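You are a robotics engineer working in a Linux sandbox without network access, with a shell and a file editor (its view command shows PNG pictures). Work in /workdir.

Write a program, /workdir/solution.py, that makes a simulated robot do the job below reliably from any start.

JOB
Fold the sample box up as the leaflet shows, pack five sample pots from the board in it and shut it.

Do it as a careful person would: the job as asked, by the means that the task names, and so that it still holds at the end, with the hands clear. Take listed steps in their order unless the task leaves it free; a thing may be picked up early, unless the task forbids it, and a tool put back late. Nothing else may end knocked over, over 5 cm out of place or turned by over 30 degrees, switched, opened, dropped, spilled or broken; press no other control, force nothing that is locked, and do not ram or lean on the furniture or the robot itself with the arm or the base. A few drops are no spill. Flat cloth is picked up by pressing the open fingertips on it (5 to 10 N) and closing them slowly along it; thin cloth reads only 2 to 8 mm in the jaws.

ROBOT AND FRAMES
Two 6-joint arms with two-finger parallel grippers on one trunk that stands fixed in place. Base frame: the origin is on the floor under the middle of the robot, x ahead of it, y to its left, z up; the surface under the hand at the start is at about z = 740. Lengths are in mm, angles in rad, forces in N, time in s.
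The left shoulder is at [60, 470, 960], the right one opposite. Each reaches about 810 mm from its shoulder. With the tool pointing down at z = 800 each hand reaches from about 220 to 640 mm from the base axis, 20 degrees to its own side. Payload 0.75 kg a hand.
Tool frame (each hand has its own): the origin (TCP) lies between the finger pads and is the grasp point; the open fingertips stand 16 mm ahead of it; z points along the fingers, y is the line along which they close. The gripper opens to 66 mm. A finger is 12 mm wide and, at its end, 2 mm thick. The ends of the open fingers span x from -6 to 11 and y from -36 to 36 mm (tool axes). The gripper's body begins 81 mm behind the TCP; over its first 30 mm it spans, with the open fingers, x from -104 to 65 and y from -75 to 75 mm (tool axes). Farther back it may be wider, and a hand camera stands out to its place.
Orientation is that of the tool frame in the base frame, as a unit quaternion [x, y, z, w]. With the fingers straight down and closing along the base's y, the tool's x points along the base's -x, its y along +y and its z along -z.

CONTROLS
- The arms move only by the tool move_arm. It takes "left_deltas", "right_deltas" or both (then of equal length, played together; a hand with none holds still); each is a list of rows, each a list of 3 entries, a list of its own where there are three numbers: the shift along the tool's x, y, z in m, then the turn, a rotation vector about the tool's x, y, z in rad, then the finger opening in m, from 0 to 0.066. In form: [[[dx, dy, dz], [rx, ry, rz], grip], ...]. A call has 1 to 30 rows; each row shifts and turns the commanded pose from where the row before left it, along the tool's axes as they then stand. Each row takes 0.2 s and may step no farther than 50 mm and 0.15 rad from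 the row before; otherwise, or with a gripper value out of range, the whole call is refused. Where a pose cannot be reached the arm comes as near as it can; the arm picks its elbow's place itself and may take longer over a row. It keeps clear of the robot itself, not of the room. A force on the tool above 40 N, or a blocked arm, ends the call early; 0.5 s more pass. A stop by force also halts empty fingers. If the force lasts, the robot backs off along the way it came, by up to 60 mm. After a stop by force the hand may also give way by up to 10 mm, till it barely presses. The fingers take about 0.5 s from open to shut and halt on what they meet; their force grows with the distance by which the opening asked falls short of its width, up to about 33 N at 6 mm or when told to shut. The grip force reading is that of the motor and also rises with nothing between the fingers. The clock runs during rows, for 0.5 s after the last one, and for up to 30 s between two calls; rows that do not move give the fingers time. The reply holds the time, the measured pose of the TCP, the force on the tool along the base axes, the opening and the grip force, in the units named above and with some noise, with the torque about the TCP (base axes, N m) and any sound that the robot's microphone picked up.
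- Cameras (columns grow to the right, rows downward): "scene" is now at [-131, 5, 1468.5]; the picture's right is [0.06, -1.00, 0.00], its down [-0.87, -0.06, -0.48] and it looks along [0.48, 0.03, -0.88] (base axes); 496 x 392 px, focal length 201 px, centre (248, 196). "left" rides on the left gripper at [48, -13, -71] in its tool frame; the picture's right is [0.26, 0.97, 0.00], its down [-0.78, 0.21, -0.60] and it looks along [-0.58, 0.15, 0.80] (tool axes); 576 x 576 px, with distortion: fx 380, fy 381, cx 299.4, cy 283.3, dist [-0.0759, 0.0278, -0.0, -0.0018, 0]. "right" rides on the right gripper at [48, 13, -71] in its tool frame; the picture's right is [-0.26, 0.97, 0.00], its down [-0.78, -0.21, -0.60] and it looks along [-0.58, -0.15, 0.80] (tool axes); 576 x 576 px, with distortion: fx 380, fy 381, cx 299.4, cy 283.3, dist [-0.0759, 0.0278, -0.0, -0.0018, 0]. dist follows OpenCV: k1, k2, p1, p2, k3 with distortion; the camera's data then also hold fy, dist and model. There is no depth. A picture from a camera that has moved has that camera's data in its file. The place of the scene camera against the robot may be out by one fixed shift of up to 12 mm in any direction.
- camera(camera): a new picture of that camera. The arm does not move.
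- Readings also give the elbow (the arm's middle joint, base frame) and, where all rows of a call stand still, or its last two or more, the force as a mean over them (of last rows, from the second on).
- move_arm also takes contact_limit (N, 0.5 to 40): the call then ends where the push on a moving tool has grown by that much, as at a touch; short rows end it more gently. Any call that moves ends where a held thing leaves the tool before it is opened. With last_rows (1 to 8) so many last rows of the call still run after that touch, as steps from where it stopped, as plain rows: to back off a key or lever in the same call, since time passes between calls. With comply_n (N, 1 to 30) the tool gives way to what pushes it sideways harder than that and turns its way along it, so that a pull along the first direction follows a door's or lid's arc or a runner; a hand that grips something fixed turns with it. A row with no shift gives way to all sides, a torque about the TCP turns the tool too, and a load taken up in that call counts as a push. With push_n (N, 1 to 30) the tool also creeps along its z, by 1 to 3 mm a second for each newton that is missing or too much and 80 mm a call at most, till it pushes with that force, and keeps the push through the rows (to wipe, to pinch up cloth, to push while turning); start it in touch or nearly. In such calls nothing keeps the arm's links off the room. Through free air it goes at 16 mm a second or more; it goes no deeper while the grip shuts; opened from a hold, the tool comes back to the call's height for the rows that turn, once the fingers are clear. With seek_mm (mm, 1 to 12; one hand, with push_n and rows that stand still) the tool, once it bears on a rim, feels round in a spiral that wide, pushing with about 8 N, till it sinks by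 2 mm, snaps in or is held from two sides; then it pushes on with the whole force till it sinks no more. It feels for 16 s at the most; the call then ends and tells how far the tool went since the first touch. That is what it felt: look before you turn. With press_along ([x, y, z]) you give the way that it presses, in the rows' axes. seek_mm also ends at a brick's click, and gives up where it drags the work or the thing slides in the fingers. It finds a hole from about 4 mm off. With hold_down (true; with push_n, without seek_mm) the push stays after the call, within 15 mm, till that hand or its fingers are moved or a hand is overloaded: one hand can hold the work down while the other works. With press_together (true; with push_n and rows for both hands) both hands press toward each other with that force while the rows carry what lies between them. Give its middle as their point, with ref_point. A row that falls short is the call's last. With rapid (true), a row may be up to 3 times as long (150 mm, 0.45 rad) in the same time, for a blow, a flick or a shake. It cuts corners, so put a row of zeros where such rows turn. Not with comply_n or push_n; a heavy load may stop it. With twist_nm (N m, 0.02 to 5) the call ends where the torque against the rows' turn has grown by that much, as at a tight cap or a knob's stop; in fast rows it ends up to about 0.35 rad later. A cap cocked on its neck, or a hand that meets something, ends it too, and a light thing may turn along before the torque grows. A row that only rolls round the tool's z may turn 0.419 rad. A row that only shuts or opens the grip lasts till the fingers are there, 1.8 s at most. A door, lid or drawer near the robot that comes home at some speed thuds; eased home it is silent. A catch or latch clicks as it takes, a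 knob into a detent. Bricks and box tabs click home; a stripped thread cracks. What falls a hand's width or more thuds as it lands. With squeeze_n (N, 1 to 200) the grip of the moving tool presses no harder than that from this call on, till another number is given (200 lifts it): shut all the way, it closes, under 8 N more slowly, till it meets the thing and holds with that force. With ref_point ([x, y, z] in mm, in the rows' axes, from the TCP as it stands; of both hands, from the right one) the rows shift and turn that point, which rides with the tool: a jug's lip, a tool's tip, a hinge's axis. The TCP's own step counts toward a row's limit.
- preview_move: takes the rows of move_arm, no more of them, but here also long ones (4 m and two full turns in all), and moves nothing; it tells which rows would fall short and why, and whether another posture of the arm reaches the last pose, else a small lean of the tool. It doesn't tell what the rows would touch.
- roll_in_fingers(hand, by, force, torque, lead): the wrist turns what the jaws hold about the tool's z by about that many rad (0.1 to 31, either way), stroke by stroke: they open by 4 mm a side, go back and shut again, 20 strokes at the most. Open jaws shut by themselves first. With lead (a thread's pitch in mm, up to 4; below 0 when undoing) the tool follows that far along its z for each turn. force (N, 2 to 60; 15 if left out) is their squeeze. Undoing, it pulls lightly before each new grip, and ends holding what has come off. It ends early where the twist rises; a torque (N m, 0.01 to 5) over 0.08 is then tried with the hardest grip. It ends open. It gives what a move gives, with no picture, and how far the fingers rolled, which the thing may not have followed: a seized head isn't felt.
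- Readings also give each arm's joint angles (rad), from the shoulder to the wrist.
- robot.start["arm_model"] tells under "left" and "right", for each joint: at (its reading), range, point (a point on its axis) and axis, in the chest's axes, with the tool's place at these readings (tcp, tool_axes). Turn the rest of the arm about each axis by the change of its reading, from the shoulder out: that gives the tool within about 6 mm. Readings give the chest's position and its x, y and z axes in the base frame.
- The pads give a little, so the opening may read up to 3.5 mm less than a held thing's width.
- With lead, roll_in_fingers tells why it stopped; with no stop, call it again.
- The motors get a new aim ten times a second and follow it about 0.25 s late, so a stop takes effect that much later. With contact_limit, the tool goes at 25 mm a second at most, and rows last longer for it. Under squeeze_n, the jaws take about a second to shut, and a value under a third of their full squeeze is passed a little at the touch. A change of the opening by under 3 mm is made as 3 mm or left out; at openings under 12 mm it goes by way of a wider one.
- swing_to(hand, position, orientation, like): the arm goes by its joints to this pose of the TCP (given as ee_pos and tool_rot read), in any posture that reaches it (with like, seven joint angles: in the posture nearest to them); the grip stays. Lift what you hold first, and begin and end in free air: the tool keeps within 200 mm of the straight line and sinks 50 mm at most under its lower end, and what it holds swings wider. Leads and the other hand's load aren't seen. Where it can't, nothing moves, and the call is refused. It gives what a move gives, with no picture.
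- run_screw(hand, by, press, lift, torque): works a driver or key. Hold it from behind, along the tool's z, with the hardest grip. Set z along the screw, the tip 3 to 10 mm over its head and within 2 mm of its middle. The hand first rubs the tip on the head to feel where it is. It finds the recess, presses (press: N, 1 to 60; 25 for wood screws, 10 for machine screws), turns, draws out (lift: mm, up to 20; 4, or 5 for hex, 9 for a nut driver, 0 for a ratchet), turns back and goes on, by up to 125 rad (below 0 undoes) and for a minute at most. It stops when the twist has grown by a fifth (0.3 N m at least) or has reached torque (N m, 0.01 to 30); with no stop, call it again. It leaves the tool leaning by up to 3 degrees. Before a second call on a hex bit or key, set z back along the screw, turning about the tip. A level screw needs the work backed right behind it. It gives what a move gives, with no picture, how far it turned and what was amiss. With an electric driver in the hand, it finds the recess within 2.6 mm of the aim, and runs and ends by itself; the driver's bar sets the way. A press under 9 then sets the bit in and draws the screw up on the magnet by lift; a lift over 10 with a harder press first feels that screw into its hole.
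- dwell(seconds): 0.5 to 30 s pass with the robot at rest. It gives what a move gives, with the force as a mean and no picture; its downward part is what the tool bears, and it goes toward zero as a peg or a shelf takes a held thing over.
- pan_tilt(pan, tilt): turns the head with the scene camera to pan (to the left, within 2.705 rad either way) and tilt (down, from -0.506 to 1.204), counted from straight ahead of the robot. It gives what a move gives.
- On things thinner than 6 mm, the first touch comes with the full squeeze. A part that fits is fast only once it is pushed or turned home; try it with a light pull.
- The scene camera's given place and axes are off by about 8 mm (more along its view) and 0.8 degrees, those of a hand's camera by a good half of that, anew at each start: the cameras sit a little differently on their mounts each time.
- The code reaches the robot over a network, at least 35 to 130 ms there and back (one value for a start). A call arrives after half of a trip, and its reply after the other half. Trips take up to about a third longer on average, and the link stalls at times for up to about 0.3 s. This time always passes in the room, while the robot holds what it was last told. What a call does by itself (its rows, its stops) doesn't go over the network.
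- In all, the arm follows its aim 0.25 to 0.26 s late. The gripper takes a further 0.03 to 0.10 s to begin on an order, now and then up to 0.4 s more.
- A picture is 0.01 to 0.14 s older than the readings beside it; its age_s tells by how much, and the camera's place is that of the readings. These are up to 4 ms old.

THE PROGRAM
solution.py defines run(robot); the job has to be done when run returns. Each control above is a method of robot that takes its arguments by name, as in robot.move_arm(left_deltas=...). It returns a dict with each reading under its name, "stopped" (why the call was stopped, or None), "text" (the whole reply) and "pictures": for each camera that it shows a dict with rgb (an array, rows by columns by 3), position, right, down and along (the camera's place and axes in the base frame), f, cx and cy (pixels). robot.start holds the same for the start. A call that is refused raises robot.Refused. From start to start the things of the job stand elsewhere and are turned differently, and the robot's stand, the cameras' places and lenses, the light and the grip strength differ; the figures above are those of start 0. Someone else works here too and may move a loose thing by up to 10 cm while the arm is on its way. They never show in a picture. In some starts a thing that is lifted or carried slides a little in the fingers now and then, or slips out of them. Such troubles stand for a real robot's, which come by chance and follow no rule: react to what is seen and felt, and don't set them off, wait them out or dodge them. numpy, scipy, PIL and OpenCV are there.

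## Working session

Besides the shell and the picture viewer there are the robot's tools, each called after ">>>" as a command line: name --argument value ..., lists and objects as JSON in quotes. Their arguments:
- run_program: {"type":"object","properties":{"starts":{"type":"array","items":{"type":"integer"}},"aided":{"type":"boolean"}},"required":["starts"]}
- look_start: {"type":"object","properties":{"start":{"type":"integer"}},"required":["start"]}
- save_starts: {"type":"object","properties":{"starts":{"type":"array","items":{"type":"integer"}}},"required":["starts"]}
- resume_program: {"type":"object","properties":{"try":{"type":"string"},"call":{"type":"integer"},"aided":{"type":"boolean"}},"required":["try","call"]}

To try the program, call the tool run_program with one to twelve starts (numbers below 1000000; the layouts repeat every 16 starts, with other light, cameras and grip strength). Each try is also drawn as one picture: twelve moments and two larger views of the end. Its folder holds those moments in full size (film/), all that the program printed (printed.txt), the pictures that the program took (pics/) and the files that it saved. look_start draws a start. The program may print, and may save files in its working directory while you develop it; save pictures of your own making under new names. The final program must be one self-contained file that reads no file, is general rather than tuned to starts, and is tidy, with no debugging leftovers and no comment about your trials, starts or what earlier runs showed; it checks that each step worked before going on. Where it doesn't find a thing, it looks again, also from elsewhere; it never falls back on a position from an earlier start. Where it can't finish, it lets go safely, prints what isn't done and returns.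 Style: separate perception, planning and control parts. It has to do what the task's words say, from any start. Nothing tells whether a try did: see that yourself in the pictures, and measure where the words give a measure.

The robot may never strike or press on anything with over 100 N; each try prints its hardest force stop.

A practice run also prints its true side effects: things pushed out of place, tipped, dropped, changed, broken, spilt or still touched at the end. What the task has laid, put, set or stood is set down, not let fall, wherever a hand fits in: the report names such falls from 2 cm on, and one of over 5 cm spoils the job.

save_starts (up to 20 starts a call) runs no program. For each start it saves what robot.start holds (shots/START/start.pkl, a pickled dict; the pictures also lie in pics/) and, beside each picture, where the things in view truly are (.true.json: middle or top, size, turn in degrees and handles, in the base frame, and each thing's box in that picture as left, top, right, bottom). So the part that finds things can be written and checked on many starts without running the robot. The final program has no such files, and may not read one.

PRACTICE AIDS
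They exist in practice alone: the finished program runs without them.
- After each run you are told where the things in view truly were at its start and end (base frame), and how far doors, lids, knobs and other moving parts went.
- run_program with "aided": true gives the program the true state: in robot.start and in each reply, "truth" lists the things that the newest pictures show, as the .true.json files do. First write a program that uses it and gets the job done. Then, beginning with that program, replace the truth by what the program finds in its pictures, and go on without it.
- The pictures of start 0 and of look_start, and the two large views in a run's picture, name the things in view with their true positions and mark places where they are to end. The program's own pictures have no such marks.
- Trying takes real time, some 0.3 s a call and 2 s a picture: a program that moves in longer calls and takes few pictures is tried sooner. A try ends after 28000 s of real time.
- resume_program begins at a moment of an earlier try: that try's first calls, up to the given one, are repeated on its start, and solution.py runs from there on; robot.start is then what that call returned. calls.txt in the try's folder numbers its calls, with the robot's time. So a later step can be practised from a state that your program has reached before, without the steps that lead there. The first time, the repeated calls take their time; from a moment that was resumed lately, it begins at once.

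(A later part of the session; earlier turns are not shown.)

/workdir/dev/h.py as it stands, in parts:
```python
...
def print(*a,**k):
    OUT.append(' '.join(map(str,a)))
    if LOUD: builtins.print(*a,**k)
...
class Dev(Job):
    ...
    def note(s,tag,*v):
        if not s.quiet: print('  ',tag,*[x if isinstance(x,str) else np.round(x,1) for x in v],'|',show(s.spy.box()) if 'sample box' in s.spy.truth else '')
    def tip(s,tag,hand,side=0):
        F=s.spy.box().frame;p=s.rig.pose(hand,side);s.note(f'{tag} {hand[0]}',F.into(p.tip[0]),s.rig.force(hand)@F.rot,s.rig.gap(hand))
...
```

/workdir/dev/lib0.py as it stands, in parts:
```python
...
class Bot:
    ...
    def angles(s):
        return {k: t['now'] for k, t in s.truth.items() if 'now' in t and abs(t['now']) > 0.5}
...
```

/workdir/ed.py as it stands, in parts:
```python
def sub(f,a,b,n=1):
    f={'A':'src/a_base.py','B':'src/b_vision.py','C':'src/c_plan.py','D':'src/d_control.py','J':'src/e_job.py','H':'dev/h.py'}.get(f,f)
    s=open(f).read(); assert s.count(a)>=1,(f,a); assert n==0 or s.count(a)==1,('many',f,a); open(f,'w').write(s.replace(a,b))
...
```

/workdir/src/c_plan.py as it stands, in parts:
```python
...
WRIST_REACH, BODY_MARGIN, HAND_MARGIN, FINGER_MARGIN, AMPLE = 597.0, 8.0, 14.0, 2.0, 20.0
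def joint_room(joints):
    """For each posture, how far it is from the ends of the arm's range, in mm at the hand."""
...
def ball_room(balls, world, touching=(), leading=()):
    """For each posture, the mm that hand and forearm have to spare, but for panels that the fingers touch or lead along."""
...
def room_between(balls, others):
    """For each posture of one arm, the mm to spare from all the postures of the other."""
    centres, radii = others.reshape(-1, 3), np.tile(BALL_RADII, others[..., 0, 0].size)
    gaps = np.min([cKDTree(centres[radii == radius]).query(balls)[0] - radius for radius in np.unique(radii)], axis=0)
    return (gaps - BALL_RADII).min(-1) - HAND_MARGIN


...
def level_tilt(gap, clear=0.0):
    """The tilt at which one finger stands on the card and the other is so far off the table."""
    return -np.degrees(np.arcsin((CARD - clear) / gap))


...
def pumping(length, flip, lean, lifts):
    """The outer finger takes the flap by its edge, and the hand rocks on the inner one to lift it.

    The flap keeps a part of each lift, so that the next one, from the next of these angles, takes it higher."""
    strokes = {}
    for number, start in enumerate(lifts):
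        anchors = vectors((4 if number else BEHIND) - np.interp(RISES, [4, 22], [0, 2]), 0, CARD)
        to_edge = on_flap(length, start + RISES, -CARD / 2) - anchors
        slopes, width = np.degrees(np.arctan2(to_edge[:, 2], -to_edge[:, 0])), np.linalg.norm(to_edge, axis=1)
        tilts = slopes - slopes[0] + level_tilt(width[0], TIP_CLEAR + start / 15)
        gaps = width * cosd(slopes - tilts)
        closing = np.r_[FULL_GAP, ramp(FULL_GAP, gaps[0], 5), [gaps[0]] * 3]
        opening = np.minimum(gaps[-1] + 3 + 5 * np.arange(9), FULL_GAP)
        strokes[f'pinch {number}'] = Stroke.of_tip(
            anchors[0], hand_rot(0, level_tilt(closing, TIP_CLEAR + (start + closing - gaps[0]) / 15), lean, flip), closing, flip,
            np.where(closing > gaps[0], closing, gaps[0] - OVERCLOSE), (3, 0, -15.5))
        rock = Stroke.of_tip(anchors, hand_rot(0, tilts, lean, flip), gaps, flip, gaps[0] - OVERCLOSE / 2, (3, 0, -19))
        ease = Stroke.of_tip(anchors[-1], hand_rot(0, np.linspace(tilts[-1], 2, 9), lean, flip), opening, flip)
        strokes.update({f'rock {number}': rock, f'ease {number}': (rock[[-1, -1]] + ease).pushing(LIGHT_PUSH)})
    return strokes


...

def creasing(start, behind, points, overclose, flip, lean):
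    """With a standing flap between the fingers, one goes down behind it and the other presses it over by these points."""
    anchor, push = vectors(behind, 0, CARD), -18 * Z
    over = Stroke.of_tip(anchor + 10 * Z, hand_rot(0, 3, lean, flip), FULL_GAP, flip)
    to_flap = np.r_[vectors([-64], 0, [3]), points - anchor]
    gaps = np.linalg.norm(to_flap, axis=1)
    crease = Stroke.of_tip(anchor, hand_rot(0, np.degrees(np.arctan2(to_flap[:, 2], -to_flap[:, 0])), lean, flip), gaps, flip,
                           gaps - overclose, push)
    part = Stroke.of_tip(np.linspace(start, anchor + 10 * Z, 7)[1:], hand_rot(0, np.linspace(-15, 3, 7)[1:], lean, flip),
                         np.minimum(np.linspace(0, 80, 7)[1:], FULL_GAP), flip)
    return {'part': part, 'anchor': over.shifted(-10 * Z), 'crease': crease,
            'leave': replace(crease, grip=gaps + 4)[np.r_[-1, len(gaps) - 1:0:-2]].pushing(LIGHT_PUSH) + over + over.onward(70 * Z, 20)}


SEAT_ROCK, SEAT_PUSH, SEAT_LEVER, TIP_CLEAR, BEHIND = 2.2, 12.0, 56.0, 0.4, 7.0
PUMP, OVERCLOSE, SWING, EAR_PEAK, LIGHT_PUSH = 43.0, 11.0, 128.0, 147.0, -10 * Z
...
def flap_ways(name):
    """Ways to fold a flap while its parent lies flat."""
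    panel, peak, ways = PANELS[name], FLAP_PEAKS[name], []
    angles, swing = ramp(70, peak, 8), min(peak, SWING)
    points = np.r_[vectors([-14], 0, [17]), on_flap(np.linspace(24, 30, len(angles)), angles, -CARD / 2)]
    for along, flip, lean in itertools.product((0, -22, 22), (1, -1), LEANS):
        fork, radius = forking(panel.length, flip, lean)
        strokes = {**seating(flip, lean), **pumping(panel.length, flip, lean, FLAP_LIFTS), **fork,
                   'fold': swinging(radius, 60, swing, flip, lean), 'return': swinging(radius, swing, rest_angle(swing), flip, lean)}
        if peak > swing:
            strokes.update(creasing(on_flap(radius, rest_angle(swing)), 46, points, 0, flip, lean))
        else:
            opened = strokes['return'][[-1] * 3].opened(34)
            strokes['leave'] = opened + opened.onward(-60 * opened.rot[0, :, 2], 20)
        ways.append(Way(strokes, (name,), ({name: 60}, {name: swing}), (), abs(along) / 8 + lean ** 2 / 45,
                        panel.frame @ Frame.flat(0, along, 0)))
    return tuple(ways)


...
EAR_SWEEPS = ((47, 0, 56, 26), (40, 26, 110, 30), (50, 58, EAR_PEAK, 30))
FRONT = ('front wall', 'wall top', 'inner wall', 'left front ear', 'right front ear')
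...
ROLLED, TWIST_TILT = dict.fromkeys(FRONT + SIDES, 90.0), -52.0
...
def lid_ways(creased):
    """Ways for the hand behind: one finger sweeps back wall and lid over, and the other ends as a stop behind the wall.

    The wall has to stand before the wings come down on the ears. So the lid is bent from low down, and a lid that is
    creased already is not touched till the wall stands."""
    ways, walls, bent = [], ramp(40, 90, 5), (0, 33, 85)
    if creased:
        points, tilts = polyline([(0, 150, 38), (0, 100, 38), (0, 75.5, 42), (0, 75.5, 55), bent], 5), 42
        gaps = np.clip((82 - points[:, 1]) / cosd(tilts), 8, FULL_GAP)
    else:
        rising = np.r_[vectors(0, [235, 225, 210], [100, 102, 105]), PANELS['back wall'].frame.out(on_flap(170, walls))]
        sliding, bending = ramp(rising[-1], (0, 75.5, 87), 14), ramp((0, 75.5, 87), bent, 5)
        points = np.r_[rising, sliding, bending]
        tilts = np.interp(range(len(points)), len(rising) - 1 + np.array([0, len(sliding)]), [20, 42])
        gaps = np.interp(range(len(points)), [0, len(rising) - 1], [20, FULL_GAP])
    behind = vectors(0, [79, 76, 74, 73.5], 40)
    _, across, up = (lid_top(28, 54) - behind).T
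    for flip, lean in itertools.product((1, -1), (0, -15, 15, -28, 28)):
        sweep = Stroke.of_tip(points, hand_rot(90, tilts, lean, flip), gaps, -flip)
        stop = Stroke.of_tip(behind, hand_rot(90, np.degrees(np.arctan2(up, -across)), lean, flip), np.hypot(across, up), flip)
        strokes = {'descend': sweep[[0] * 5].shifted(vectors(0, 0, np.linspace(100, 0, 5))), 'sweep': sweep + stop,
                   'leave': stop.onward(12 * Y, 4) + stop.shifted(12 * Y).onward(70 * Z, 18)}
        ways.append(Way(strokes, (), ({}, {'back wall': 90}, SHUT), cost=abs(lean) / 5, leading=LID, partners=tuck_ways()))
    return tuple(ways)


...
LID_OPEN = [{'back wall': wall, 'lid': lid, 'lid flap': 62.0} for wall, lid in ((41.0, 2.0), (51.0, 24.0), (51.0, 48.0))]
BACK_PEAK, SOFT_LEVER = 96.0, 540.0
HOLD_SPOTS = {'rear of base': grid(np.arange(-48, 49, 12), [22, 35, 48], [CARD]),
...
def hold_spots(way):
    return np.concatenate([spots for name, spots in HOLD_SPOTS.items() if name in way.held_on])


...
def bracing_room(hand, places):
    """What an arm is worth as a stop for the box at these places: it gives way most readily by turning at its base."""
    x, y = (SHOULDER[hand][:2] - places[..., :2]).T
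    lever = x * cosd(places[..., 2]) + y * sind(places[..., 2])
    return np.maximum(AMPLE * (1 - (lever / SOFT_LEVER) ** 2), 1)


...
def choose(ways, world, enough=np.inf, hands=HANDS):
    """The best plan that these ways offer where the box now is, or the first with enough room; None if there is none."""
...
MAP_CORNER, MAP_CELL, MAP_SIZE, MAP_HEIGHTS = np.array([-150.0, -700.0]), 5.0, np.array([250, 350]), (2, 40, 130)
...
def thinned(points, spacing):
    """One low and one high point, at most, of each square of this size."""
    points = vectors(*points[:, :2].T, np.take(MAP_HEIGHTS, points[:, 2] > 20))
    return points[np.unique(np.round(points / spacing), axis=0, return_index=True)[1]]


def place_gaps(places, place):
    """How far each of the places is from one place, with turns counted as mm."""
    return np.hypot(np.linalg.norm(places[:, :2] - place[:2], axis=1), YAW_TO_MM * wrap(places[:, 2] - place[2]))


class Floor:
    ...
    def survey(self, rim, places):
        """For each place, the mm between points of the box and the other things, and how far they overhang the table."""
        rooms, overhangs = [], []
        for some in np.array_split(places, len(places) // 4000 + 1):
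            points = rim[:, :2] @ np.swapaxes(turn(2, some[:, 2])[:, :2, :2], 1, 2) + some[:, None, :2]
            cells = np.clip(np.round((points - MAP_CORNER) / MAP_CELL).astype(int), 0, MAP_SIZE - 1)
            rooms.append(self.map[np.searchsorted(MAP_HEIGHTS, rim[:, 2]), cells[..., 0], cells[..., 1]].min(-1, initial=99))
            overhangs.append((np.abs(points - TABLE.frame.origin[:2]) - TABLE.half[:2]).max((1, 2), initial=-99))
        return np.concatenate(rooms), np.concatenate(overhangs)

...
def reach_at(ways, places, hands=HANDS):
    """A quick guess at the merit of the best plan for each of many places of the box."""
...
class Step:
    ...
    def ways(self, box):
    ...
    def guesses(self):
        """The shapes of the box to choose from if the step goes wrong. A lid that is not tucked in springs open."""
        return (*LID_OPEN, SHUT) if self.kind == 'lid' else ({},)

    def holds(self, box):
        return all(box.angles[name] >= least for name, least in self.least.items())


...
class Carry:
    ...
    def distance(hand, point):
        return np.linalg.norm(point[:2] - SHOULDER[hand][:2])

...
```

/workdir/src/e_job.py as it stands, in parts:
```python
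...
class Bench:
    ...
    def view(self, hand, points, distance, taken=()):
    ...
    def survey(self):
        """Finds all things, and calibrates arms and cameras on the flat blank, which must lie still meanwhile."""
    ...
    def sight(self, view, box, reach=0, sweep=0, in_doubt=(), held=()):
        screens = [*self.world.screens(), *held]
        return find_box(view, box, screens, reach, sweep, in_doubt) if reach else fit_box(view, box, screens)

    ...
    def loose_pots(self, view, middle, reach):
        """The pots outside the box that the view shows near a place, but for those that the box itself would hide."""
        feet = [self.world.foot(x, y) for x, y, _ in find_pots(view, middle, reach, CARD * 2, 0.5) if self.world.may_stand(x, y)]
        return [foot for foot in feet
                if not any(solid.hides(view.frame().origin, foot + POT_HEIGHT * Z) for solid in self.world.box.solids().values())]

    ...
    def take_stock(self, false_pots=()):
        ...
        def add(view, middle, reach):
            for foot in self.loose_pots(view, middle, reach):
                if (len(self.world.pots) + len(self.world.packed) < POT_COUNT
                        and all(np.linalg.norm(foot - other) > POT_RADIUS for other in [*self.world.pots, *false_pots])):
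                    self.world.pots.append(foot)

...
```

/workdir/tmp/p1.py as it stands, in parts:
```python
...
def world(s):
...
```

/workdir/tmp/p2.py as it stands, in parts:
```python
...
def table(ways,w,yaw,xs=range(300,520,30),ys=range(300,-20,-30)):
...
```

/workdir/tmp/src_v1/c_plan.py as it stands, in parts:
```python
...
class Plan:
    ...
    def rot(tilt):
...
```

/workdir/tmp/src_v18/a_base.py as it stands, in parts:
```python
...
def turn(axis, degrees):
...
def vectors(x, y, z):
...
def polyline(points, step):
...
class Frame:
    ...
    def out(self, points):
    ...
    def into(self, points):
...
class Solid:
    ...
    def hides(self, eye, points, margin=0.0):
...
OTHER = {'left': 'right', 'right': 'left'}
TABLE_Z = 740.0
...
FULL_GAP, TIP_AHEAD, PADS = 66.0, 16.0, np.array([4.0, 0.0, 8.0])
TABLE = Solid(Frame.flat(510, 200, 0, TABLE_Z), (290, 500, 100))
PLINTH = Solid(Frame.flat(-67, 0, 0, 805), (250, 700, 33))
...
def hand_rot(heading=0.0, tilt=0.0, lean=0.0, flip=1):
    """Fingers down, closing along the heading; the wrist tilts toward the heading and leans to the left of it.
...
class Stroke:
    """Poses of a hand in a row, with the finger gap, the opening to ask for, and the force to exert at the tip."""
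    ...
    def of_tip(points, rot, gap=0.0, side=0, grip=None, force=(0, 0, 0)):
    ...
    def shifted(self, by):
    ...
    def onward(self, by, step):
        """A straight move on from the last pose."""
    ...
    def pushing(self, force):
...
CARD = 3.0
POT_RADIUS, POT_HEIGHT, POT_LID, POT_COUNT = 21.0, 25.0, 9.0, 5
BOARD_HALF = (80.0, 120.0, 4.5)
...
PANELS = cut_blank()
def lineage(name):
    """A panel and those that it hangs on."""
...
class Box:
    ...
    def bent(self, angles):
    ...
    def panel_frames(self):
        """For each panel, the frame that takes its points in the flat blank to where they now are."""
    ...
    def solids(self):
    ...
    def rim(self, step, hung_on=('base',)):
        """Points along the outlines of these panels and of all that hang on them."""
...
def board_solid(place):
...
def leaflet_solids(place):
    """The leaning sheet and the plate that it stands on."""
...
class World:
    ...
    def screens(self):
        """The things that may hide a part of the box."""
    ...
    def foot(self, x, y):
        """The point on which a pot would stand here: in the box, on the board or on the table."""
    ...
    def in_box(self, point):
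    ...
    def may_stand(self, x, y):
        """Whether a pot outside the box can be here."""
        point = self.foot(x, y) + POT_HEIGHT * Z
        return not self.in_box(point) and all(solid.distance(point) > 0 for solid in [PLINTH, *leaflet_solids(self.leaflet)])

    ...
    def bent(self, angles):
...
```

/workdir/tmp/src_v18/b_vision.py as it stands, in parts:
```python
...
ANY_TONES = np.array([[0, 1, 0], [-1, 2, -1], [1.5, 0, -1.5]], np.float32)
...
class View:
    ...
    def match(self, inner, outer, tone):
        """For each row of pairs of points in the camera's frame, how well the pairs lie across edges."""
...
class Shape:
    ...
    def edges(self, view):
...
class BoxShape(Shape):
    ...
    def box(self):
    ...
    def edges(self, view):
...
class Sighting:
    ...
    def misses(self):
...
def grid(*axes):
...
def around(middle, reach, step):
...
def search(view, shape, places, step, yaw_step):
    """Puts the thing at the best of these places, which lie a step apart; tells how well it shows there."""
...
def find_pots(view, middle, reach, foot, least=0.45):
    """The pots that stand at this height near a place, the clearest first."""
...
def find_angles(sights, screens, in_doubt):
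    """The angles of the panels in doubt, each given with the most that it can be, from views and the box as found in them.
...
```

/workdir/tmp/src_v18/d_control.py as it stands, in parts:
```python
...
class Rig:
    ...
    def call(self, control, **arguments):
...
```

```bash
cd /workdir && cp -r src tmp/src_v19 && cat > tmp/reflow.py <<'E'
import tokenize,io,ast,sys,glob
LIM=120
def once(text,skip):
    lines=text.split('\n');stack=[];cands={};ends={}
    toks=list(tokenize.generate_tokens(io.StringIO(text).readline));infs=0
    for i,t in enumerate(toks):
        r,c=t.start
        if t.type==tokenize.FSTRING_START: infs+=1
        if t.type==tokenize.FSTRING_END: infs-=1
        if infs: continue
        prev=toks[i-1]
        if stack and prev.end[0]==r and prev.type not in(tokenize.NL,tokenize.NEWLINE,tokenize.INDENT) and t.type!=tokenize.NL:
            kind=None
            if t.string=='for':kind=0
            elif t.string in('if','else','or','and'):kind=1
            elif prev.string==',' and t.string not in ')]}':kind=2
            elif t.string in('+','-','&','|') and prev.end[1]<c and lines[r-1][t.end[1]]==' ':kind=3
            elif t.string in('*','/','@') and prev.end[1]<c and lines[r-1][t.end[1]]==' ':kind=5
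            if kind is not None: cands.setdefault(r,[]).append((len(stack),kind,c,stack[-1][1]+1))
        if t.type==tokenize.OP and t.string in '([{': stack.append(t.start)
        elif t.type==tokenize.OP and t.string in ')]}': stack.pop()
        ends[r]=list(stack)
    for r,l in enumerate(lines,1):
        if len(l)<=LIM or l in skip or l.strip().startswith('self.note('): continue
        ok=[(d*2.5+k*.8+ind/40-min(c,100)/60+(2 if len(l)-c<12 else 0),c,ind) for d,k,c,ind in cands.get(r,[]) if len(l[:c].rstrip())<=LIM and ind+len(l)-c<=LIM and ind<c-6 and not any(s[0]==r and s[1]>=c for s in ends.get(r,[]))]
        if not ok: skip.add(l);continue
        _,c,ind=min(ok);lines[r-1:r]=[l[:c].rstrip(),' '*ind+l[c:]]
        return '\n'.join(lines)
for f in sorted(glob.glob('src/*.py')):
    t0=t=open(f).read();skip=set()
    while (n:=once(t,skip)): t=n
    assert ast.dump(ast.parse(t))==ast.dump(ast.parse(t0))
    open(f,'w').write(t)
    for i,l in enumerate(t.split('\n'),1):
        if len(l)>LIM and 'self.note(' not in l: print(f[4],i,l)
E
python tmp/reflow.py; diff -r tmp/src_v19 src | grep "^>" | cut -c3- | head -230
```

```text
b 319     """Changes the unknowns, given as (values, expected values, doubts), until the models' edges lie on the pictures'."""
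b 511     """The angles of the panels in doubt, each given with the most that it can be, from views and the box as found in them.
c 20     """For each posture, the mm that hand and forearm have to spare, but for panels that the fingers touch or lead along."""
c 90     """A posture in which the hand's camera sees most of these points, from another side than in the views already taken."""
c 215     """With a standing flap between the fingers, one goes down behind it and the other presses it over by these points."""
c 296                 above = Stroke.of_tip(np.linspace(sweep.tip[0], onward_sweep.tip[0], 5) + 10 * Z, Slerp([0, 4], Rotation.from_matrix(
c 448     """Ways for the hand in front: it keeps the box from sliding, then takes the lid by its edge and tucks the flap in."""
c 564     """The best plan that these ways offer where the box now is, or the first with enough room; None if there is none."""
c 655         """For each place, the mm between points of the box and the other things, and how far they overhang the table."""
c 740     """The place of the floor from which most of the coming steps can be done. The agenda lists groups of steps in order."""
c 914     """The next carry: of a pot into the box, or else to a free place where the arm nearer to the box can take it over."""
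e 264         """Lifts a flap off the table, from the angle that it has. A lift in which the edge seems to slip is done again."""
e 424         """Comes straight down to a pose from this height, the last of the way slowly; tells whether the hand got there."""
JOINT_RANGE = np.array([[-3.054, 3.054], [-1.815, 1.2217], [0.3, 3.107], [-3.054, 3.054], [0.25, 2.199],
                        [-3.054, 3.054]])
        return replace(self, tcp=self.tcp - side * across * by / 2, gap=self.gap + by,
                       grip=np.clip(self.grip + by, 0, FULL_GAP))
        rims = [frame.out(polyline(vectors(*np.r_[PANELS[name].outline, PANELS[name].outline[:1]].T, CARD / 2),
                                   step)[1:])
        return point + Z * (CARD if self.in_box(point)
                            else 2 * BOARD_HALF[2] * (board_solid(self.board).distance(point + Z) < 0))
        return not self.in_box(point) and all(solid.distance(point) > 0
                                              for solid in [PLINTH, *leaflet_solids(self.leaflet)])
    return strength if tone.any(-1).all() else np.where(tone.any(-1), strength,
                                                        np.linalg.norm(change @ ANY_TONES.T, axis=-1))
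        misses, weights = np.concatenate([s.misses()
                                          for s in sightings]), np.concatenate([s.weights for s in sightings])
    ratings = view.match(*(camera.into(edges.points + way * slack * edges.outward) @ rots
                           for way in (-1, 1)), edges.tone)
            unknowns += [(calibrations[camera].joints, 0, JOINT_DOUBT),
                         (calibrations[camera].shift, 0, (1.5, 1.5, 1.5))]
    search(view, shape, grid(around(box.x, reach, step), around(box.y, reach, step), around(box.yaw, sweep, yaw_step)),
           step, yaw_step)
        tried = grid(*(np.arange(0, in_doubt[name], min(2.0 + len(group), 300 / PANELS[name].length))
                       for name in group))
    return vectors(-radius * cosd(angle) + inward * sind(angle), 0,
                   CARD / 2 + radius * sind(angle) + inward * cosd(angle))
            anchors[0], hand_rot(0, level_tilt(closing, TIP_CLEAR + (start + closing - gaps[0]) / 15), lean, flip),
                                                   closing, flip,
                         hand_rot(0, 4 + (tilt - 4) * share, lean, flip),
                         FULL_GAP + (gap - FULL_GAP) * share ** 2, -flip)
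    crease = Stroke.of_tip(anchor,
                           hand_rot(0, np.degrees(np.arctan2(to_flap[:, 2], -to_flap[:, 0])), lean, flip), gaps, flip,
    part = Stroke.of_tip(np.linspace(start, anchor + 10 * Z, 7)[1:],
                         hand_rot(0, np.linspace(-15, 3, 7)[1:], lean, flip),
            'leave': replace(crease, grip=gaps + 4)[np.r_[-1, len(gaps) - 1:0:-2]].pushing(LIGHT_PUSH)
            + over + over.onward(70 * Z, 20)}
                   'fold': swinging(radius, 60, swing, flip, lean),
                   'return': swinging(radius, swing, rest_angle(swing), flip, lean)}
        outer = beside_ear(np.maximum(radius * cosd(end - angles), least), angles,
                           np.r_[28, 20, 13, np.linspace(7, 0, len(angles) - 3)])
        return Stroke.of_tip(anchor, hand_rot(np.degrees(np.arctan2(y, x)), np.interp(gaps, [5, 40], [0, 4]), 0, flip),
                             gaps, flip)
    bending = {**seating(flip, lean),
               **pumping(PANELS['wall top'].length + PANELS['inner wall'].length, flip, lean, FLAP_LIFTS[:1])}
    part = Stroke.of_tip(on_flap(49 - 4 * shares, wall, -CARD / 2 - 6 * shares),
                         hand_rot(0, tilt + 50 * (1 - shares), lean, flip),
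    gaps, tilts, heights, down = polyline([(FULL_GAP, TWIST_TILT, 47, 0), (22, -45, 47, 0), (22, -25, 46, 8),
                                           (23, -3, 45, 10),
            'squeeze': outside(9, np.interp(closing, [10, 26], [-1, 2]), closing,
                               np.minimum(closing, 2 * closing - 26), 3, 3),
        descend = Stroke.of_tip(on_flap(30, angle) + vectors(0, 0, [60, 35, 15, 0]),
                                hand_rot(0, angle - 90, lean, flip), 40)
        ways.append(Way(strokes, (name,), cost=abs(along) / 8 + abs(lean) / 3,
                        frame=PANELS[name].frame @ Frame.flat(0, along, 0)))
    for (held_on, cost), side, flip, leans in itertools.product(((('middle of base',), 0), (FRONT[:3], 14)),
                                                                (1, -1), (1, -1),
        pivots = np.array([on_lid(*stage.values()).out([side * PANELS['lid'].outline[0, 0], 210, 30])
                           for stage in stages])
        ways.append(Way(strokes, (), (stages[0], stages[len(stages) // 2], stages[-1]), held_on,
                        cost + abs(leans[0]) / 10, leading=LID))
    return vectors(0, 74 - along * cosd(slope) + CARD / 2 * sind(slope),
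                   50.7 + along * sind(slope) + CARD / 2 * cosd(slope))
    for (tilt, gap, inmost), flip, lean in itertools.product(((-25, 35, 104), (-15, 40, 97)), (1, -1),
                                                             (0, -15, 15, -28, 28)):
        stop = Stroke.of_tip(behind, hand_rot(90, np.degrees(np.arctan2(up, -across)), lean, flip),
                             np.hypot(across, up), flip)
        ways.append(Way(strokes, (), ({}, {'back wall': 90}, SHUT), cost=abs(lean) / 5, leading=LID,
                        partners=tuck_ways()))
LID_OPEN = [{'back wall': wall, 'lid': lid, 'lid flap': 62.0}
            for wall, lid in ((41.0, 2.0), (51.0, 24.0), (51.0, 48.0))]
                room = room_between(balls,
                                    others) if stage is None else ball_room(balls, world.bent(stage), way.held_on)
        spare = min(joint_room(joints).min(), box_room, AMPLE,
                    *-3 * TABLE.distance(path.tip[path.tip[:, 2] < TABLE_Z + 5]))
        spare = min(spare, *(ball_room(balls, world.bent(stage), way.touching, way.leading).min()
                             for stage in way.stages))
        self.map = np.array([layer - MAP_CELL * distance_transform_edt(layer < 0)
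                             for layer in np.reshape(layers, (-1, *MAP_SIZE))])
        axes = [now + self.step * np.arange(min(0, np.ceil((low - now) / self.step)),
                                            max(0, (high - now) // self.step) + 1)
        room, overhang = self.survey(thinned(np.r_[rim, walls[walls[:, 1] < PANELS['back wall'].crease[1]]], 14),
                                     self.places)
            rooms.append(self.map[np.searchsorted(MAP_HEIGHTS, rim[:, 2]), cells[..., 0],
                                  cells[..., 1]].min(-1, initial=99))
        one, other, length = (np.concatenate([np.broadcast_to(pair[i], pair[0].shape).ravel() for pair in pairs])
                              for i in range(3))
                passed = map_coordinates(tolls, ((leg - self.places[0]) * scale / self.step).T, order=1,
                                         mode='grid-wrap')
            spots = hold_spots(ways[0])[:, :2] @ np.swapaxes(turn(2, places[:, 2])[:, :2, :2], 1,
                                                             2) + places[:, None, :2]
            merit = np.min([merit, reach_at(ways[0].partners, places, [OTHER[hand]]),
                            bracing_room(OTHER[hand], places)], axis=0)
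    tolls = floor.lengths[nodes] / 1500 + sum(np.maximum(1 - room[nodes] / PASSING_ROOM, 0)
                                              for room in (floor.room, floor.grip))
           [Step(name, 'ear', (name,), {name: 85.0, PANELS[name].parent: 80.0}, {name: 76})
            for name in PANELS if 'ear' in name],
            self.call('swing_to', hand=hand, position=arm.tcp.tolist(),
                      orientation=Rotation.from_matrix(arm.rot).as_quat().tolist(),
        route = plan_travel(hand, rig.joints(hand), joints, max(grip, rig.gap(hand)), self.world,
                            rig.balls(OTHER[hand]), laden)
        self.world = self.world.bent({**guesses[np.argmax(votes)],
                                      **find_angles(sights, self.world.screens(), in_doubt)})
        return [frame.into(foot)[:2] for foot in find_pots(view, frame.origin[:2], (100, 100), CARD)
                if self.world.in_box(foot)]
        feet = [self.world.foot(x, y) for x, y, _ in find_pots(view, middle, reach, CARD * 2, 0.5)
                if self.world.may_stand(x, y)]
                if not any(solid.hides(view.frame().origin, foot + POT_HEIGHT * Z)
                           for solid in self.world.box.solids().values())]
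                        and all(np.linalg.norm(foot - other) > POT_RADIUS
                                for other in [*self.world.pots, *false_pots])):
            box, share = max((box, share), self.sight(view, self.world.box, 40, 16, held=held),
                             key=lambda found: found[1])
        first = int(np.searchsorted([end - 25 for _, _, end, _ in EAR_SWEEPS[:-1]],
                                    self.world.box.angles[step.panels[0]]))
        return [group for group in ([step for step in group if step.name not in self.done] for group in groups)
                if group]
            seen = seen.bent({'lid': 0.0} if len(self.pots_in_box(view)) > 1
                             else find_angles([(view, seen)], (), {'lid': 112}))
        return choose([way for way in ways if way not in self.spent]
                      or ways, self.world, AMPLE - 5) or choose(ways, self.world)
```

```bash
cd /workdir && cat ed.py 2>/dev/null || cat tmp/ed.py; cat > tmp/e.py <<'E'
from ed import *
import re
def rs(f,old,new):
    """replace ignoring whitespace differences"""
    path={'A':'src/a_base.py','B':'src/b_vision.py','C':'src/c_plan.py','D':'src/d_control.py','J':'src/e_job.py'}[f]
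    t=open(path).read();pat=r'\s+'.join(map(re.escape,old.split()))
    m=list(re.finditer(pat,t));assert len(m)==1,(len(m),old)
    open(path,'w').write(t[:m[0].start()]+new+t[m[0].end():])
rs('A',"JOINT_RANGE = np.array([[-3.054, 3.054], [-1.815, 1.2217], [0.3, 3.107], [-3.054, 3.054], [0.25, 2.199], [-3.054, 3.054]])",
"JOINT_RANGE = np.array([[-3.054, 3.054], [-1.815, 1.2217], [0.3, 3.107],\n                        [-3.054, 3.054], [0.25, 2.199], [-3.054, 3.054]])")
rs('A',"""rims = [frame.out(polyline(vectors(*np.r_[PANELS[name].outline, PANELS[name].outline[:1]].T, CARD / 2), step)[1:])
 for name, frame in self.panel_frames().items() if set(lineage(name)) & set(hung_on)]
        return np.concatenate([np.empty((0, 3)), *rims])""","""rims = [np.empty((0, 3))]
        for name, frame in self.panel_frames().items():
            if set(lineage(name)) & set(hung_on):
                corners = np.r_[PANELS[name].outline, PANELS[name].outline[:1]]
                rims.append(frame.out(polyline(vectors(*corners.T, CARD / 2), step)[1:]))
        return np.concatenate(rims)""")
rs('A',"return point + Z * (CARD if self.in_box(point) else 2 * BOARD_HALF[2] * (board_solid(self.board).distance(point + Z) < 0))",
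"""if self.in_box(point):
            return point + CARD * Z
        return point + 2 * BOARD_HALF[2] * Z if board_solid(self.board).distance(point + Z) < 0 else point""")
rs('A',"""point = self.foot(x, y) + POT_HEIGHT * Z
        return not self.in_box(point) and all(solid.distance(point) > 0 for solid in [PLINTH, *leaflet_solids(self.leaflet)])""",
"""point, solids = self.foot(x, y) + POT_HEIGHT * Z, [PLINTH, *leaflet_solids(self.leaflet)]
        return not self.in_box(point) and all(solid.distance(point) > 0 for solid in solids)""")
rs('B',"return strength if tone.any(-1).all() else np.where(tone.any(-1), strength, np.linalg.norm(change @ ANY_TONES.T, axis=-1))",
"""if tone.any(-1).all():
        return strength
    return np.where(tone.any(-1), strength, np.linalg.norm(change @ ANY_TONES.T, axis=-1))""")
rs('B',"misses, weights = np.concatenate([s.misses() for s in sightings]), np.concatenate([s.weights for s in sightings])",
"misses = np.concatenate([s.misses() for s in sightings])\n        weights = np.concatenate([s.weights for s in sightings])")
rs('B',"ratings = view.match(*(camera.into(edges.points + way * slack * edges.outward) @ rots for way in (-1, 1)), edges.tone)",
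"inner, outer = (camera.into(edges.points + way * slack * edges.outward) @ rots for way in (-1, 1))\n    ratings = view.match(inner, outer, edges.tone)")
rs('B',"search(view, shape, grid(around(box.x, reach, step), around(box.y, reach, step), around(box.yaw, sweep, yaw_step)), step, yaw_step)",
"places = grid(around(box.x, reach, step), around(box.y, reach, step), around(box.yaw, sweep, yaw_step))\n    search(view, shape, places, step, yaw_step)")
rs('B','"""Changes the unknowns, given as (values, expected values, doubts), until the models\' edges lie on the pictures\'."""','"""Changes the unknowns, given as (values, expected values, doubts), till the models\' edges match the pictures."""')
rs('B','"""The angles of the panels in doubt, each given with the most that it can be, from views and the box as found in them.','"""The angles of the panels in doubt, each given with the most that it can be, from views and the box in them.')
rs('C','"""For each posture, the mm that hand and forearm have to spare, but for panels that the fingers touch or lead along."""','"""For each posture, the mm that hand and forearm have to spare, but for panels that they touch or lead along."""')
rs('C','"""A posture in which the hand\'s camera sees most of these points, from another side than in the views already taken."""','"""A posture in which the hand\'s camera sees most of these points, from another side than in the views taken."""')
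rs('C','"""With a standing flap between the fingers, one goes down behind it and the other presses it over by these points."""','"""With a standing flap between the fingers, one goes down behind it; the other presses it over by these points."""')
rs('C','"""Ways for the hand in front: it keeps the box from sliding, then takes the lid by its edge and tucks the flap in."""','"""Ways for the hand in front: it keeps the box from sliding, then takes the lid\'s edge and tucks the flap in."""')
rs('C','"""The best plan that these ways offer where the box now is, or the first with enough room; None if there is none."""','"""The best plan that these ways offer where the box now is, or the first with enough room, or None."""')
rs('C','"""For each place, the mm between points of the box and the other things, and how far they overhang the table."""','"""For each place, the mm from points of the box to the other things, and how far they overhang the table."""')
rs('C','"""The place of the floor from which most of the coming steps can be done. The agenda lists groups of steps in order."""','"""The place from which most of the coming steps can be done. The agenda lists groups of steps in their order."""')
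rs('C','"""The next carry: of a pot into the box, or else to a free place where the arm nearer to the box can take it over."""','"""The next carry: of a pot into the box, or else to a free place where the arm nearer to the box can take it."""')
rs('J','"""Lifts a flap off the table, from the angle that it has. A lift in which the edge seems to slip is done again."""','"""Lifts a flap off the table, from the angle that it has. A lift is done again if the edge seems to slip."""')
rs('J','"""Comes straight down to a pose from this height, the last of the way slowly; tells whether the hand got there."""','"""Comes straight down to a pose from this height, slowly at the end; tells whether the hand got there."""')
rs('C',"""strokes[f'pinch {number}'] = Stroke.of_tip(
 anchors[0], hand_rot(0, level_tilt(closing, TIP_CLEAR + (start + closing - gaps[0]) / 15), lean, flip), closing, flip,
 np.where(closing > gaps[0], closing, gaps[0] - OVERCLOSE), (3, 0, -15.5))""",
"""skimming = hand_rot(0, level_tilt(closing, TIP_CLEAR + (start + closing - gaps[0]) / 15), lean, flip)
        pinch = Stroke.of_tip(anchors[0], skimming, closing, flip,
                              np.where(closing > gaps[0], closing, gaps[0] - OVERCLOSE), (3, 0, -15.5))""")
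rs('C',"strokes.update({f'rock {number}': rock, f'ease {number}': (rock[[-1, -1]] + ease).pushing(LIGHT_PUSH)})",
"strokes.update({f'pinch {number}': pinch, f'rock {number}': rock,\n                        f'ease {number}': (rock[[-1, -1]] + ease).pushing(LIGHT_PUSH)})")
rs('C',"""gaps = np.linalg.norm(to_flap, axis=1)
 crease = Stroke.of_tip(anchor, hand_rot(0, np.degrees(np.arctan2(to_flap[:, 2], -to_flap[:, 0])), lean, flip), gaps, flip, gaps - overclose, push)""",
"""gaps, tilts = np.linalg.norm(to_flap, axis=1), np.degrees(np.arctan2(to_flap[:, 2], -to_flap[:, 0]))
    crease = Stroke.of_tip(anchor, hand_rot(0, tilts, lean, flip), gaps, flip, force=-18 * Z)""")
rs('C',"anchor, push = vectors(behind, 0, CARD), -18 * Z","anchor = vectors(behind, 0, CARD)")
rs('C',"def creasing(start, behind, points, overclose, flip, lean):","def creasing(start, behind, points, flip, lean):")
rs('C',"46, points, 0, flip, lean))","46, points, flip, lean))")
rs('C',"""return {'part': part, 'anchor': over.shifted(-10 * Z), 'crease': crease,
 'leave': replace(crease, grip=gaps + 4)[np.r_[-1, len(gaps) - 1:0:-2]].pushing(LIGHT_PUSH) + over + over.onward(70 * Z, 20)}""",
"""back = replace(crease, grip=gaps + 4)[np.r_[-1, len(gaps) - 1:0:-2]].pushing(LIGHT_PUSH)
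    return {'part': part, 'anchor': over.shifted(-10 * Z), 'crease': crease,
            'leave': back + over + over.onward(70 * Z, 20)}""")
rs('C',"""above = Stroke.of_tip(np.linspace(sweep.tip[0], onward_sweep.tip[0], 5) + 10 * Z, Slerp([0, 4], Rotation.from_matrix(
 [sweep.rot[0], onward_sweep.rot[0]]))(range(5)).as_matrix(), FULL_GAP, flip)""",
"""ends = sweep[0] + onward_sweep[0]
                rots = Slerp([0, 4], Rotation.from_matrix(ends.rot))(range(5)).as_matrix()
                above = Stroke.of_tip(np.linspace(*ends.tip, 5) + 10 * Z, rots, FULL_GAP, flip)""")
rs('C',"""return Stroke.of_tip(anchor, hand_rot(np.degrees(np.arctan2(y, x)), np.interp(gaps, [5, 40], [0, 4]), 0, flip), gaps, flip)""",
"""rots = hand_rot(np.degrees(np.arctan2(y, x)), np.interp(gaps, [5, 40], [0, 4]), 0, flip)
        return Stroke.of_tip(anchor, rots, gaps, flip)""")
rs('C',"""gaps, tilts, heights, down = polyline([(FULL_GAP, TWIST_TILT, 47, 0), (22, -45, 47, 0), (22, -25, 46, 8), (23, -3, 45, 10),
 (35, -3, 38, 5), (36, 2, 28, 5), (36, 2, 9, 3)], 4).T""",
"""gaps, tilts, heights, down = polyline([(FULL_GAP, TWIST_TILT, 47, 0), (22, -45, 47, 0), (22, -25, 46, 8),
                                           (23, -3, 45, 10), (35, -3, 38, 5), (36, 2, 28, 5), (36, 2, 9, 3)], 4).T""")
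rs('C',"""for (held_on, cost), side, flip, leans in itertools.product(((('middle of base',), 0), (FRONT[:3], 14)), (1, -1), (1, -1),
 ((0, 38), (20, 44), (-20, 38))):""",
"""holds, lean_ranges = {('middle of base',): 0, FRONT[:3]: 14}, ((0, 38), (20, 44), (-20, 38))
    for (held_on, cost), side, flip, leans in itertools.product(holds.items(), (1, -1), (1, -1), lean_ranges):""")
rs('C',"for (tilt, gap, inmost), flip, lean in itertools.product(((-25, 35, 104), (-15, 40, 97)), (1, -1), (0, -15, 15, -28, 28)):",
"for (tilt, gap, inmost), flip, lean in itertools.product(((-25, 35, 104), (-15, 40, 97)), (1, -1), LID_LEANS):")
rs('C',"for flip, lean in itertools.product((1, -1), (0, -15, 15, -28, 28)):","for flip, lean in itertools.product((1, -1), LID_LEANS):")
rs('C',"BACK_PEAK, SOFT_LEVER = 96.0, 540.0","BACK_PEAK, SOFT_LEVER, LID_LEANS = 96.0, 540.0, (0, -15, 15, -28, 28)")
rs('C',"room = room_between(balls, others) if stage is None else ball_room(balls, world.bent(stage), way.held_on)",
"room = (room_between(balls, others) if stage is None\n                        else ball_room(balls, world.bent(stage), way.held_on))")
rs('C',"spare = min(joint_room(joints).min(), box_room, AMPLE, *-3 * TABLE.distance(path.tip[path.tip[:, 2] < TABLE_Z + 5]))",
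"off_table = TABLE.distance(path.tip[path.tip[:, 2] < TABLE_Z + 5])\n        spare = min(joint_room(joints).min(), box_room, AMPLE, *-3 * off_table)")
rs('C',"""room, overhang = self.survey(thinned(np.r_[rim, walls[walls[:, 1] < PANELS['back wall'].crease[1]]], 14), self.places)""",
"""walls = walls[walls[:, 1] < PANELS['back wall'].crease[1]]
        room, overhang = self.survey(thinned(np.r_[rim, walls], 14), self.places)""")
rs('C',"""rooms, overhangs = [], []
        for some""","""rooms, overhangs, layers = [], [], np.searchsorted(MAP_HEIGHTS, rim[:, 2])
        for some""")
rs('C',"rooms.append(self.map[np.searchsorted(MAP_HEIGHTS, rim[:, 2]), cells[..., 0], cells[..., 1]].min(-1, initial=99))","rooms.append(self.map[layers, cells[..., 0], cells[..., 1]].min(-1, initial=99))")
rs('C',"passed = map_coordinates(tolls, ((leg - self.places[0]) * scale / self.step).T, order=1, mode='grid-wrap')",
"cells = (leg - self.places[0]) * scale / self.step\n                passed = map_coordinates(tolls, cells.T, order=1, mode='grid-wrap')")
rs('C',"spots = hold_spots(ways[0])[:, :2] @ np.swapaxes(turn(2, places[:, 2])[:, :2, :2], 1, 2) + places[:, None, :2]","spots = laid_out(hold_spots(ways[0]), places)")
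rs('C',"points = rim[:, :2] @ np.swapaxes(turn(2, some[:, 2])[:, :2, :2], 1, 2) + some[:, None, :2]","points = laid_out(rim, some)")
rs('C',"def place_gaps(places, place):",'''def laid_out(points, places):
    """For each of many places of the box, the x and y on the table of these points of it."""
    return points[:, :2] @ np.swapaxes(turn(2, places[:, 2])[:, :2, :2], 1, 2) + places[:, None, :2]


def place_gaps(places, place):''')
rs('C',"merit = np.min([merit, reach_at(ways[0].partners, places, [OTHER[hand]]), bracing_room(OTHER[hand], places)], axis=0)",
"partner_merit = reach_at(ways[0].partners, places, [OTHER[hand]])\n            merit = np.min([merit, partner_merit, bracing_room(OTHER[hand], places)], axis=0)")
rs('D',"""self.call('swing_to', hand=hand, position=arm.tcp.tolist(), orientation=Rotation.from_matrix(arm.rot).as_quat().tolist(),
 like=list(self.reading[hand + '_joint angles']))""","""self.call('swing_to', hand=hand, position=arm.tcp.tolist(), like=list(self.reading[hand + '_joint angles']),
                      orientation=Rotation.from_matrix(arm.rot).as_quat().tolist())""")
rs('J',"self.world = self.world.bent({**guesses[np.argmax(votes)], **find_angles(sights, self.world.screens(), in_doubt)})",
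"angles = find_angles(sights, self.world.screens(), in_doubt)\n        self.world = self.world.bent({**guesses[np.argmax(votes)], **angles})")
rs('J',"return [frame.into(foot)[:2] for foot in find_pots(view, frame.origin[:2], (100, 100), CARD) if self.world.in_box(foot)]",
"feet = find_pots(view, frame.origin[:2], (100, 100), CARD)\n        return [frame.into(foot)[:2] for foot in feet if self.world.in_box(foot)]")
rs('J',"""return [foot for foot in feet
 if not any(solid.hides(view.frame().origin, foot + POT_HEIGHT * Z) for solid in self.world.box.solids().values())]""",
"""eye, panels = view.frame().origin, self.world.box.solids().values()
        return [foot for foot in feet if not any(panel.hides(eye, foot + POT_HEIGHT * Z) for panel in panels)]""")
rs('J',"""if (len(self.world.pots) + len(self.world.packed) < POT_COUNT
 and all(np.linalg.norm(foot - other) > POT_RADIUS for other in [*self.world.pots, *false_pots])):
 self.world.pots.append(foot)""","""new = all(np.linalg.norm(foot - other) > POT_RADIUS for other in [*self.world.pots, *false_pots])
                if new and len(self.world.pots) + len(self.world.packed) < POT_COUNT:
                    self.world.pots.append(foot)""")
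rs('J',"box, share = max((box, share), self.sight(view, self.world.box, 40, 16, held=held), key=lambda found: found[1])",
"sought = self.sight(view, self.world.box, 40, 16, held=held)\n            box, share = max((box, share), sought, key=lambda found: found[1])")
rs('J',"first = int(np.searchsorted([end - 25 for _, _, end, _ in EAR_SWEEPS[:-1]], self.world.box.angles[step.panels[0]]))",
"angle = self.world.box.angles[step.panels[0]]\n        first = int(np.searchsorted([end - 25 for _, _, end, _ in EAR_SWEEPS[:-1]], angle))")
rs('J',"return [group for group in ([step for step in group if step.name not in self.done] for group in groups) if group]",
"left = [[step for step in group if step.name not in self.done] for group in groups]\n        return [group for group in left if group]")
rs('J',"return choose([way for way in ways if way not in self.spent] or ways, self.world, AMPLE - 5) or choose(ways, self.world)",
"fresh = [way for way in ways if way not in self.spent]\n        return choose(fresh or ways, self.world, AMPLE - 5) or choose(ways, self.world)")
E
python -c "exec(open('tmp/e.py').read())"; python tmp/reflow.py; python - <<'E'
import re,numpy as np
def load(d):
    g={'__name__':'__main__'};exec(''.join(open(f'{d}/{n}.py').read() for n in ('a_base','b_vision','c_plan','d_control','e_job')),g);return g
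a,b=load('/workdir/tmp/src_v19'),load('/workdir/src')
n=0
for f,args in [('flap_ways',(x,)) for x in a['FLAP_PEAKS']]+[('ear_ways',(x,)) for x in a['PANELS'] if 'ear' in x]+[('front_ways',()),('wall_ways',('left side',)),('drag_ways',()),('back_ways',(0,0)),('tuck_ways',()),('lid_ways',(True,)),('lid_ways',(False,)),('pack_ways',())]:
    for u,v in zip(a[f](*args),b[f](*args),strict=True):
        assert list(u.strokes)==list(v.strokes) and u.cost==v.cost and u.held_on==v.held_on,(f,list(u.strokes),list(v.strokes))
        for k in u.strokes:
            for p,q in zip(vars(u.strokes[k]).values(),vars(v.strokes[k]).values()): assert np.allclose(p,q),(f,k)
            n+=1
print('same',n)
E
```

```text
def sub(f,a,b,n=1):
    f={'A':'src/a_base.py','B':'src/b_vision.py','C':'src/c_plan.py','D':'src/d_control.py','J':'src/e_job.py','H':'dev/h.py'}.get(f,f)
    s=open(f).read(); assert s.count(a)>=1,(f,a); assert n==0 or s.count(a)==1,('many',f,a); open(f,'w').write(s.replace(a,b))
def between(f,a,b,new):
    f={'A':'src/a_base.py','B':'src/b_vision.py','C':'src/c_plan.py','D':'src/d_control.py','J':'src/e_job.py','H':'dev/h.py'}.get(f,f)
    s=open(f).read(); assert s.count(a)==1,(f,a,s.count(a)); i=s.index(a); j=s.index(b,i+1); open(f,'w').write(s[:i]+new+s[j:])
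same 3582
```

```bash
cd /workdir && ls && ls src tmp | head -120 && cat final.py && cat mk.sh
```

```text
cam.py
dev
ed.py
edgeres.py
errfit.py
errfit2.py
final.py
fing.py
fing2.py
flatfit.py
geo_truth.py
ident.py
ident2.py
ident3.py
ident4.py
kin0.py
lay.py
mk.sh
mm.py
mont.py
mosaic.py
o.sh
pics
rect.py
runs
servo.py
shape.py
shots
solution.py
src
start0
tmp
src:
a_base.py
b_vision.py
c_plan.py
d_control.py
e_job.py

tmp:
S.py
a.png
b.png
c1.py
e.py
ends.py
final_v16.py
final_v17.py
fit004.pkl
fit4.pkl
fwstat.py
l0.png
l1.py
l2.py
lf.py
lf2.py
lidstat.py
m1.py
m2.py
m3.py
m4.py
m5.py
o1
o1.txt
o2
o2.txt
p1.py
p2.py
p3.py
p3.txt
p3_0.txt
p3_1.txt
p3a.txt
p3b.txt
p4.py
p4a.txt
p4b.txt
p5.py
p6.py
p6a.txt
p6b.txt
p7.py
pl.py
plot.py
poses_086_start1.pkl
poses_086_start12.pkl
poses_086_start6.pkl
pv.py
q.py
reflow.py
rockstat.py
s0.png
s1.py
scenes0.png
scenes1.png
src_v1
src_v10
src_v11
src_v12
src_v13
src_v14
src_v15
src_v16
src_v17
src_v18
src_v19
src_v2
src_v3
src_v4
src_v5
src_v6
src_v7
src_v8
src_v9
st.py
t0.py
t1.py
t10.py
t11.py
t12.py
t2.py
t3.py
t4.py
t5.py
t6.py
t7.py
t8.py
t9.py
top.py
tr.sh
v1.py
v2.py
v3.py
v3_0.pkl
v3_1.pkl
v4.py
v5.py
v5_0.txt
v5_1.txt
w1.py
w2.py
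w3.py
w4.py
why.py
import re
s=''.join(open(f'src/{n}.py').read() for n in ('a_base','b_vision','c_plan','d_control','e_job'))
s='\n'.join(l for l in s.split('\n') if not re.match(r'\s*(self\.(note|mark|mark_before)\(|pinched = )',l))
open('solution.py','w').write(s)
compile(s,'solution.py','exec')
print(len(s.split('\n')),'lines; long:',sum(len(l)>132 for l in s.split('\n')))
#!/bin/bash
cd /workdir; cat src/a_base.py src/b_vision.py src/c_plan.py src/d_control.py src/e_job.py dev/h.py "$@" > solution.py; python -c "exec(open('solution.py').read())"
```

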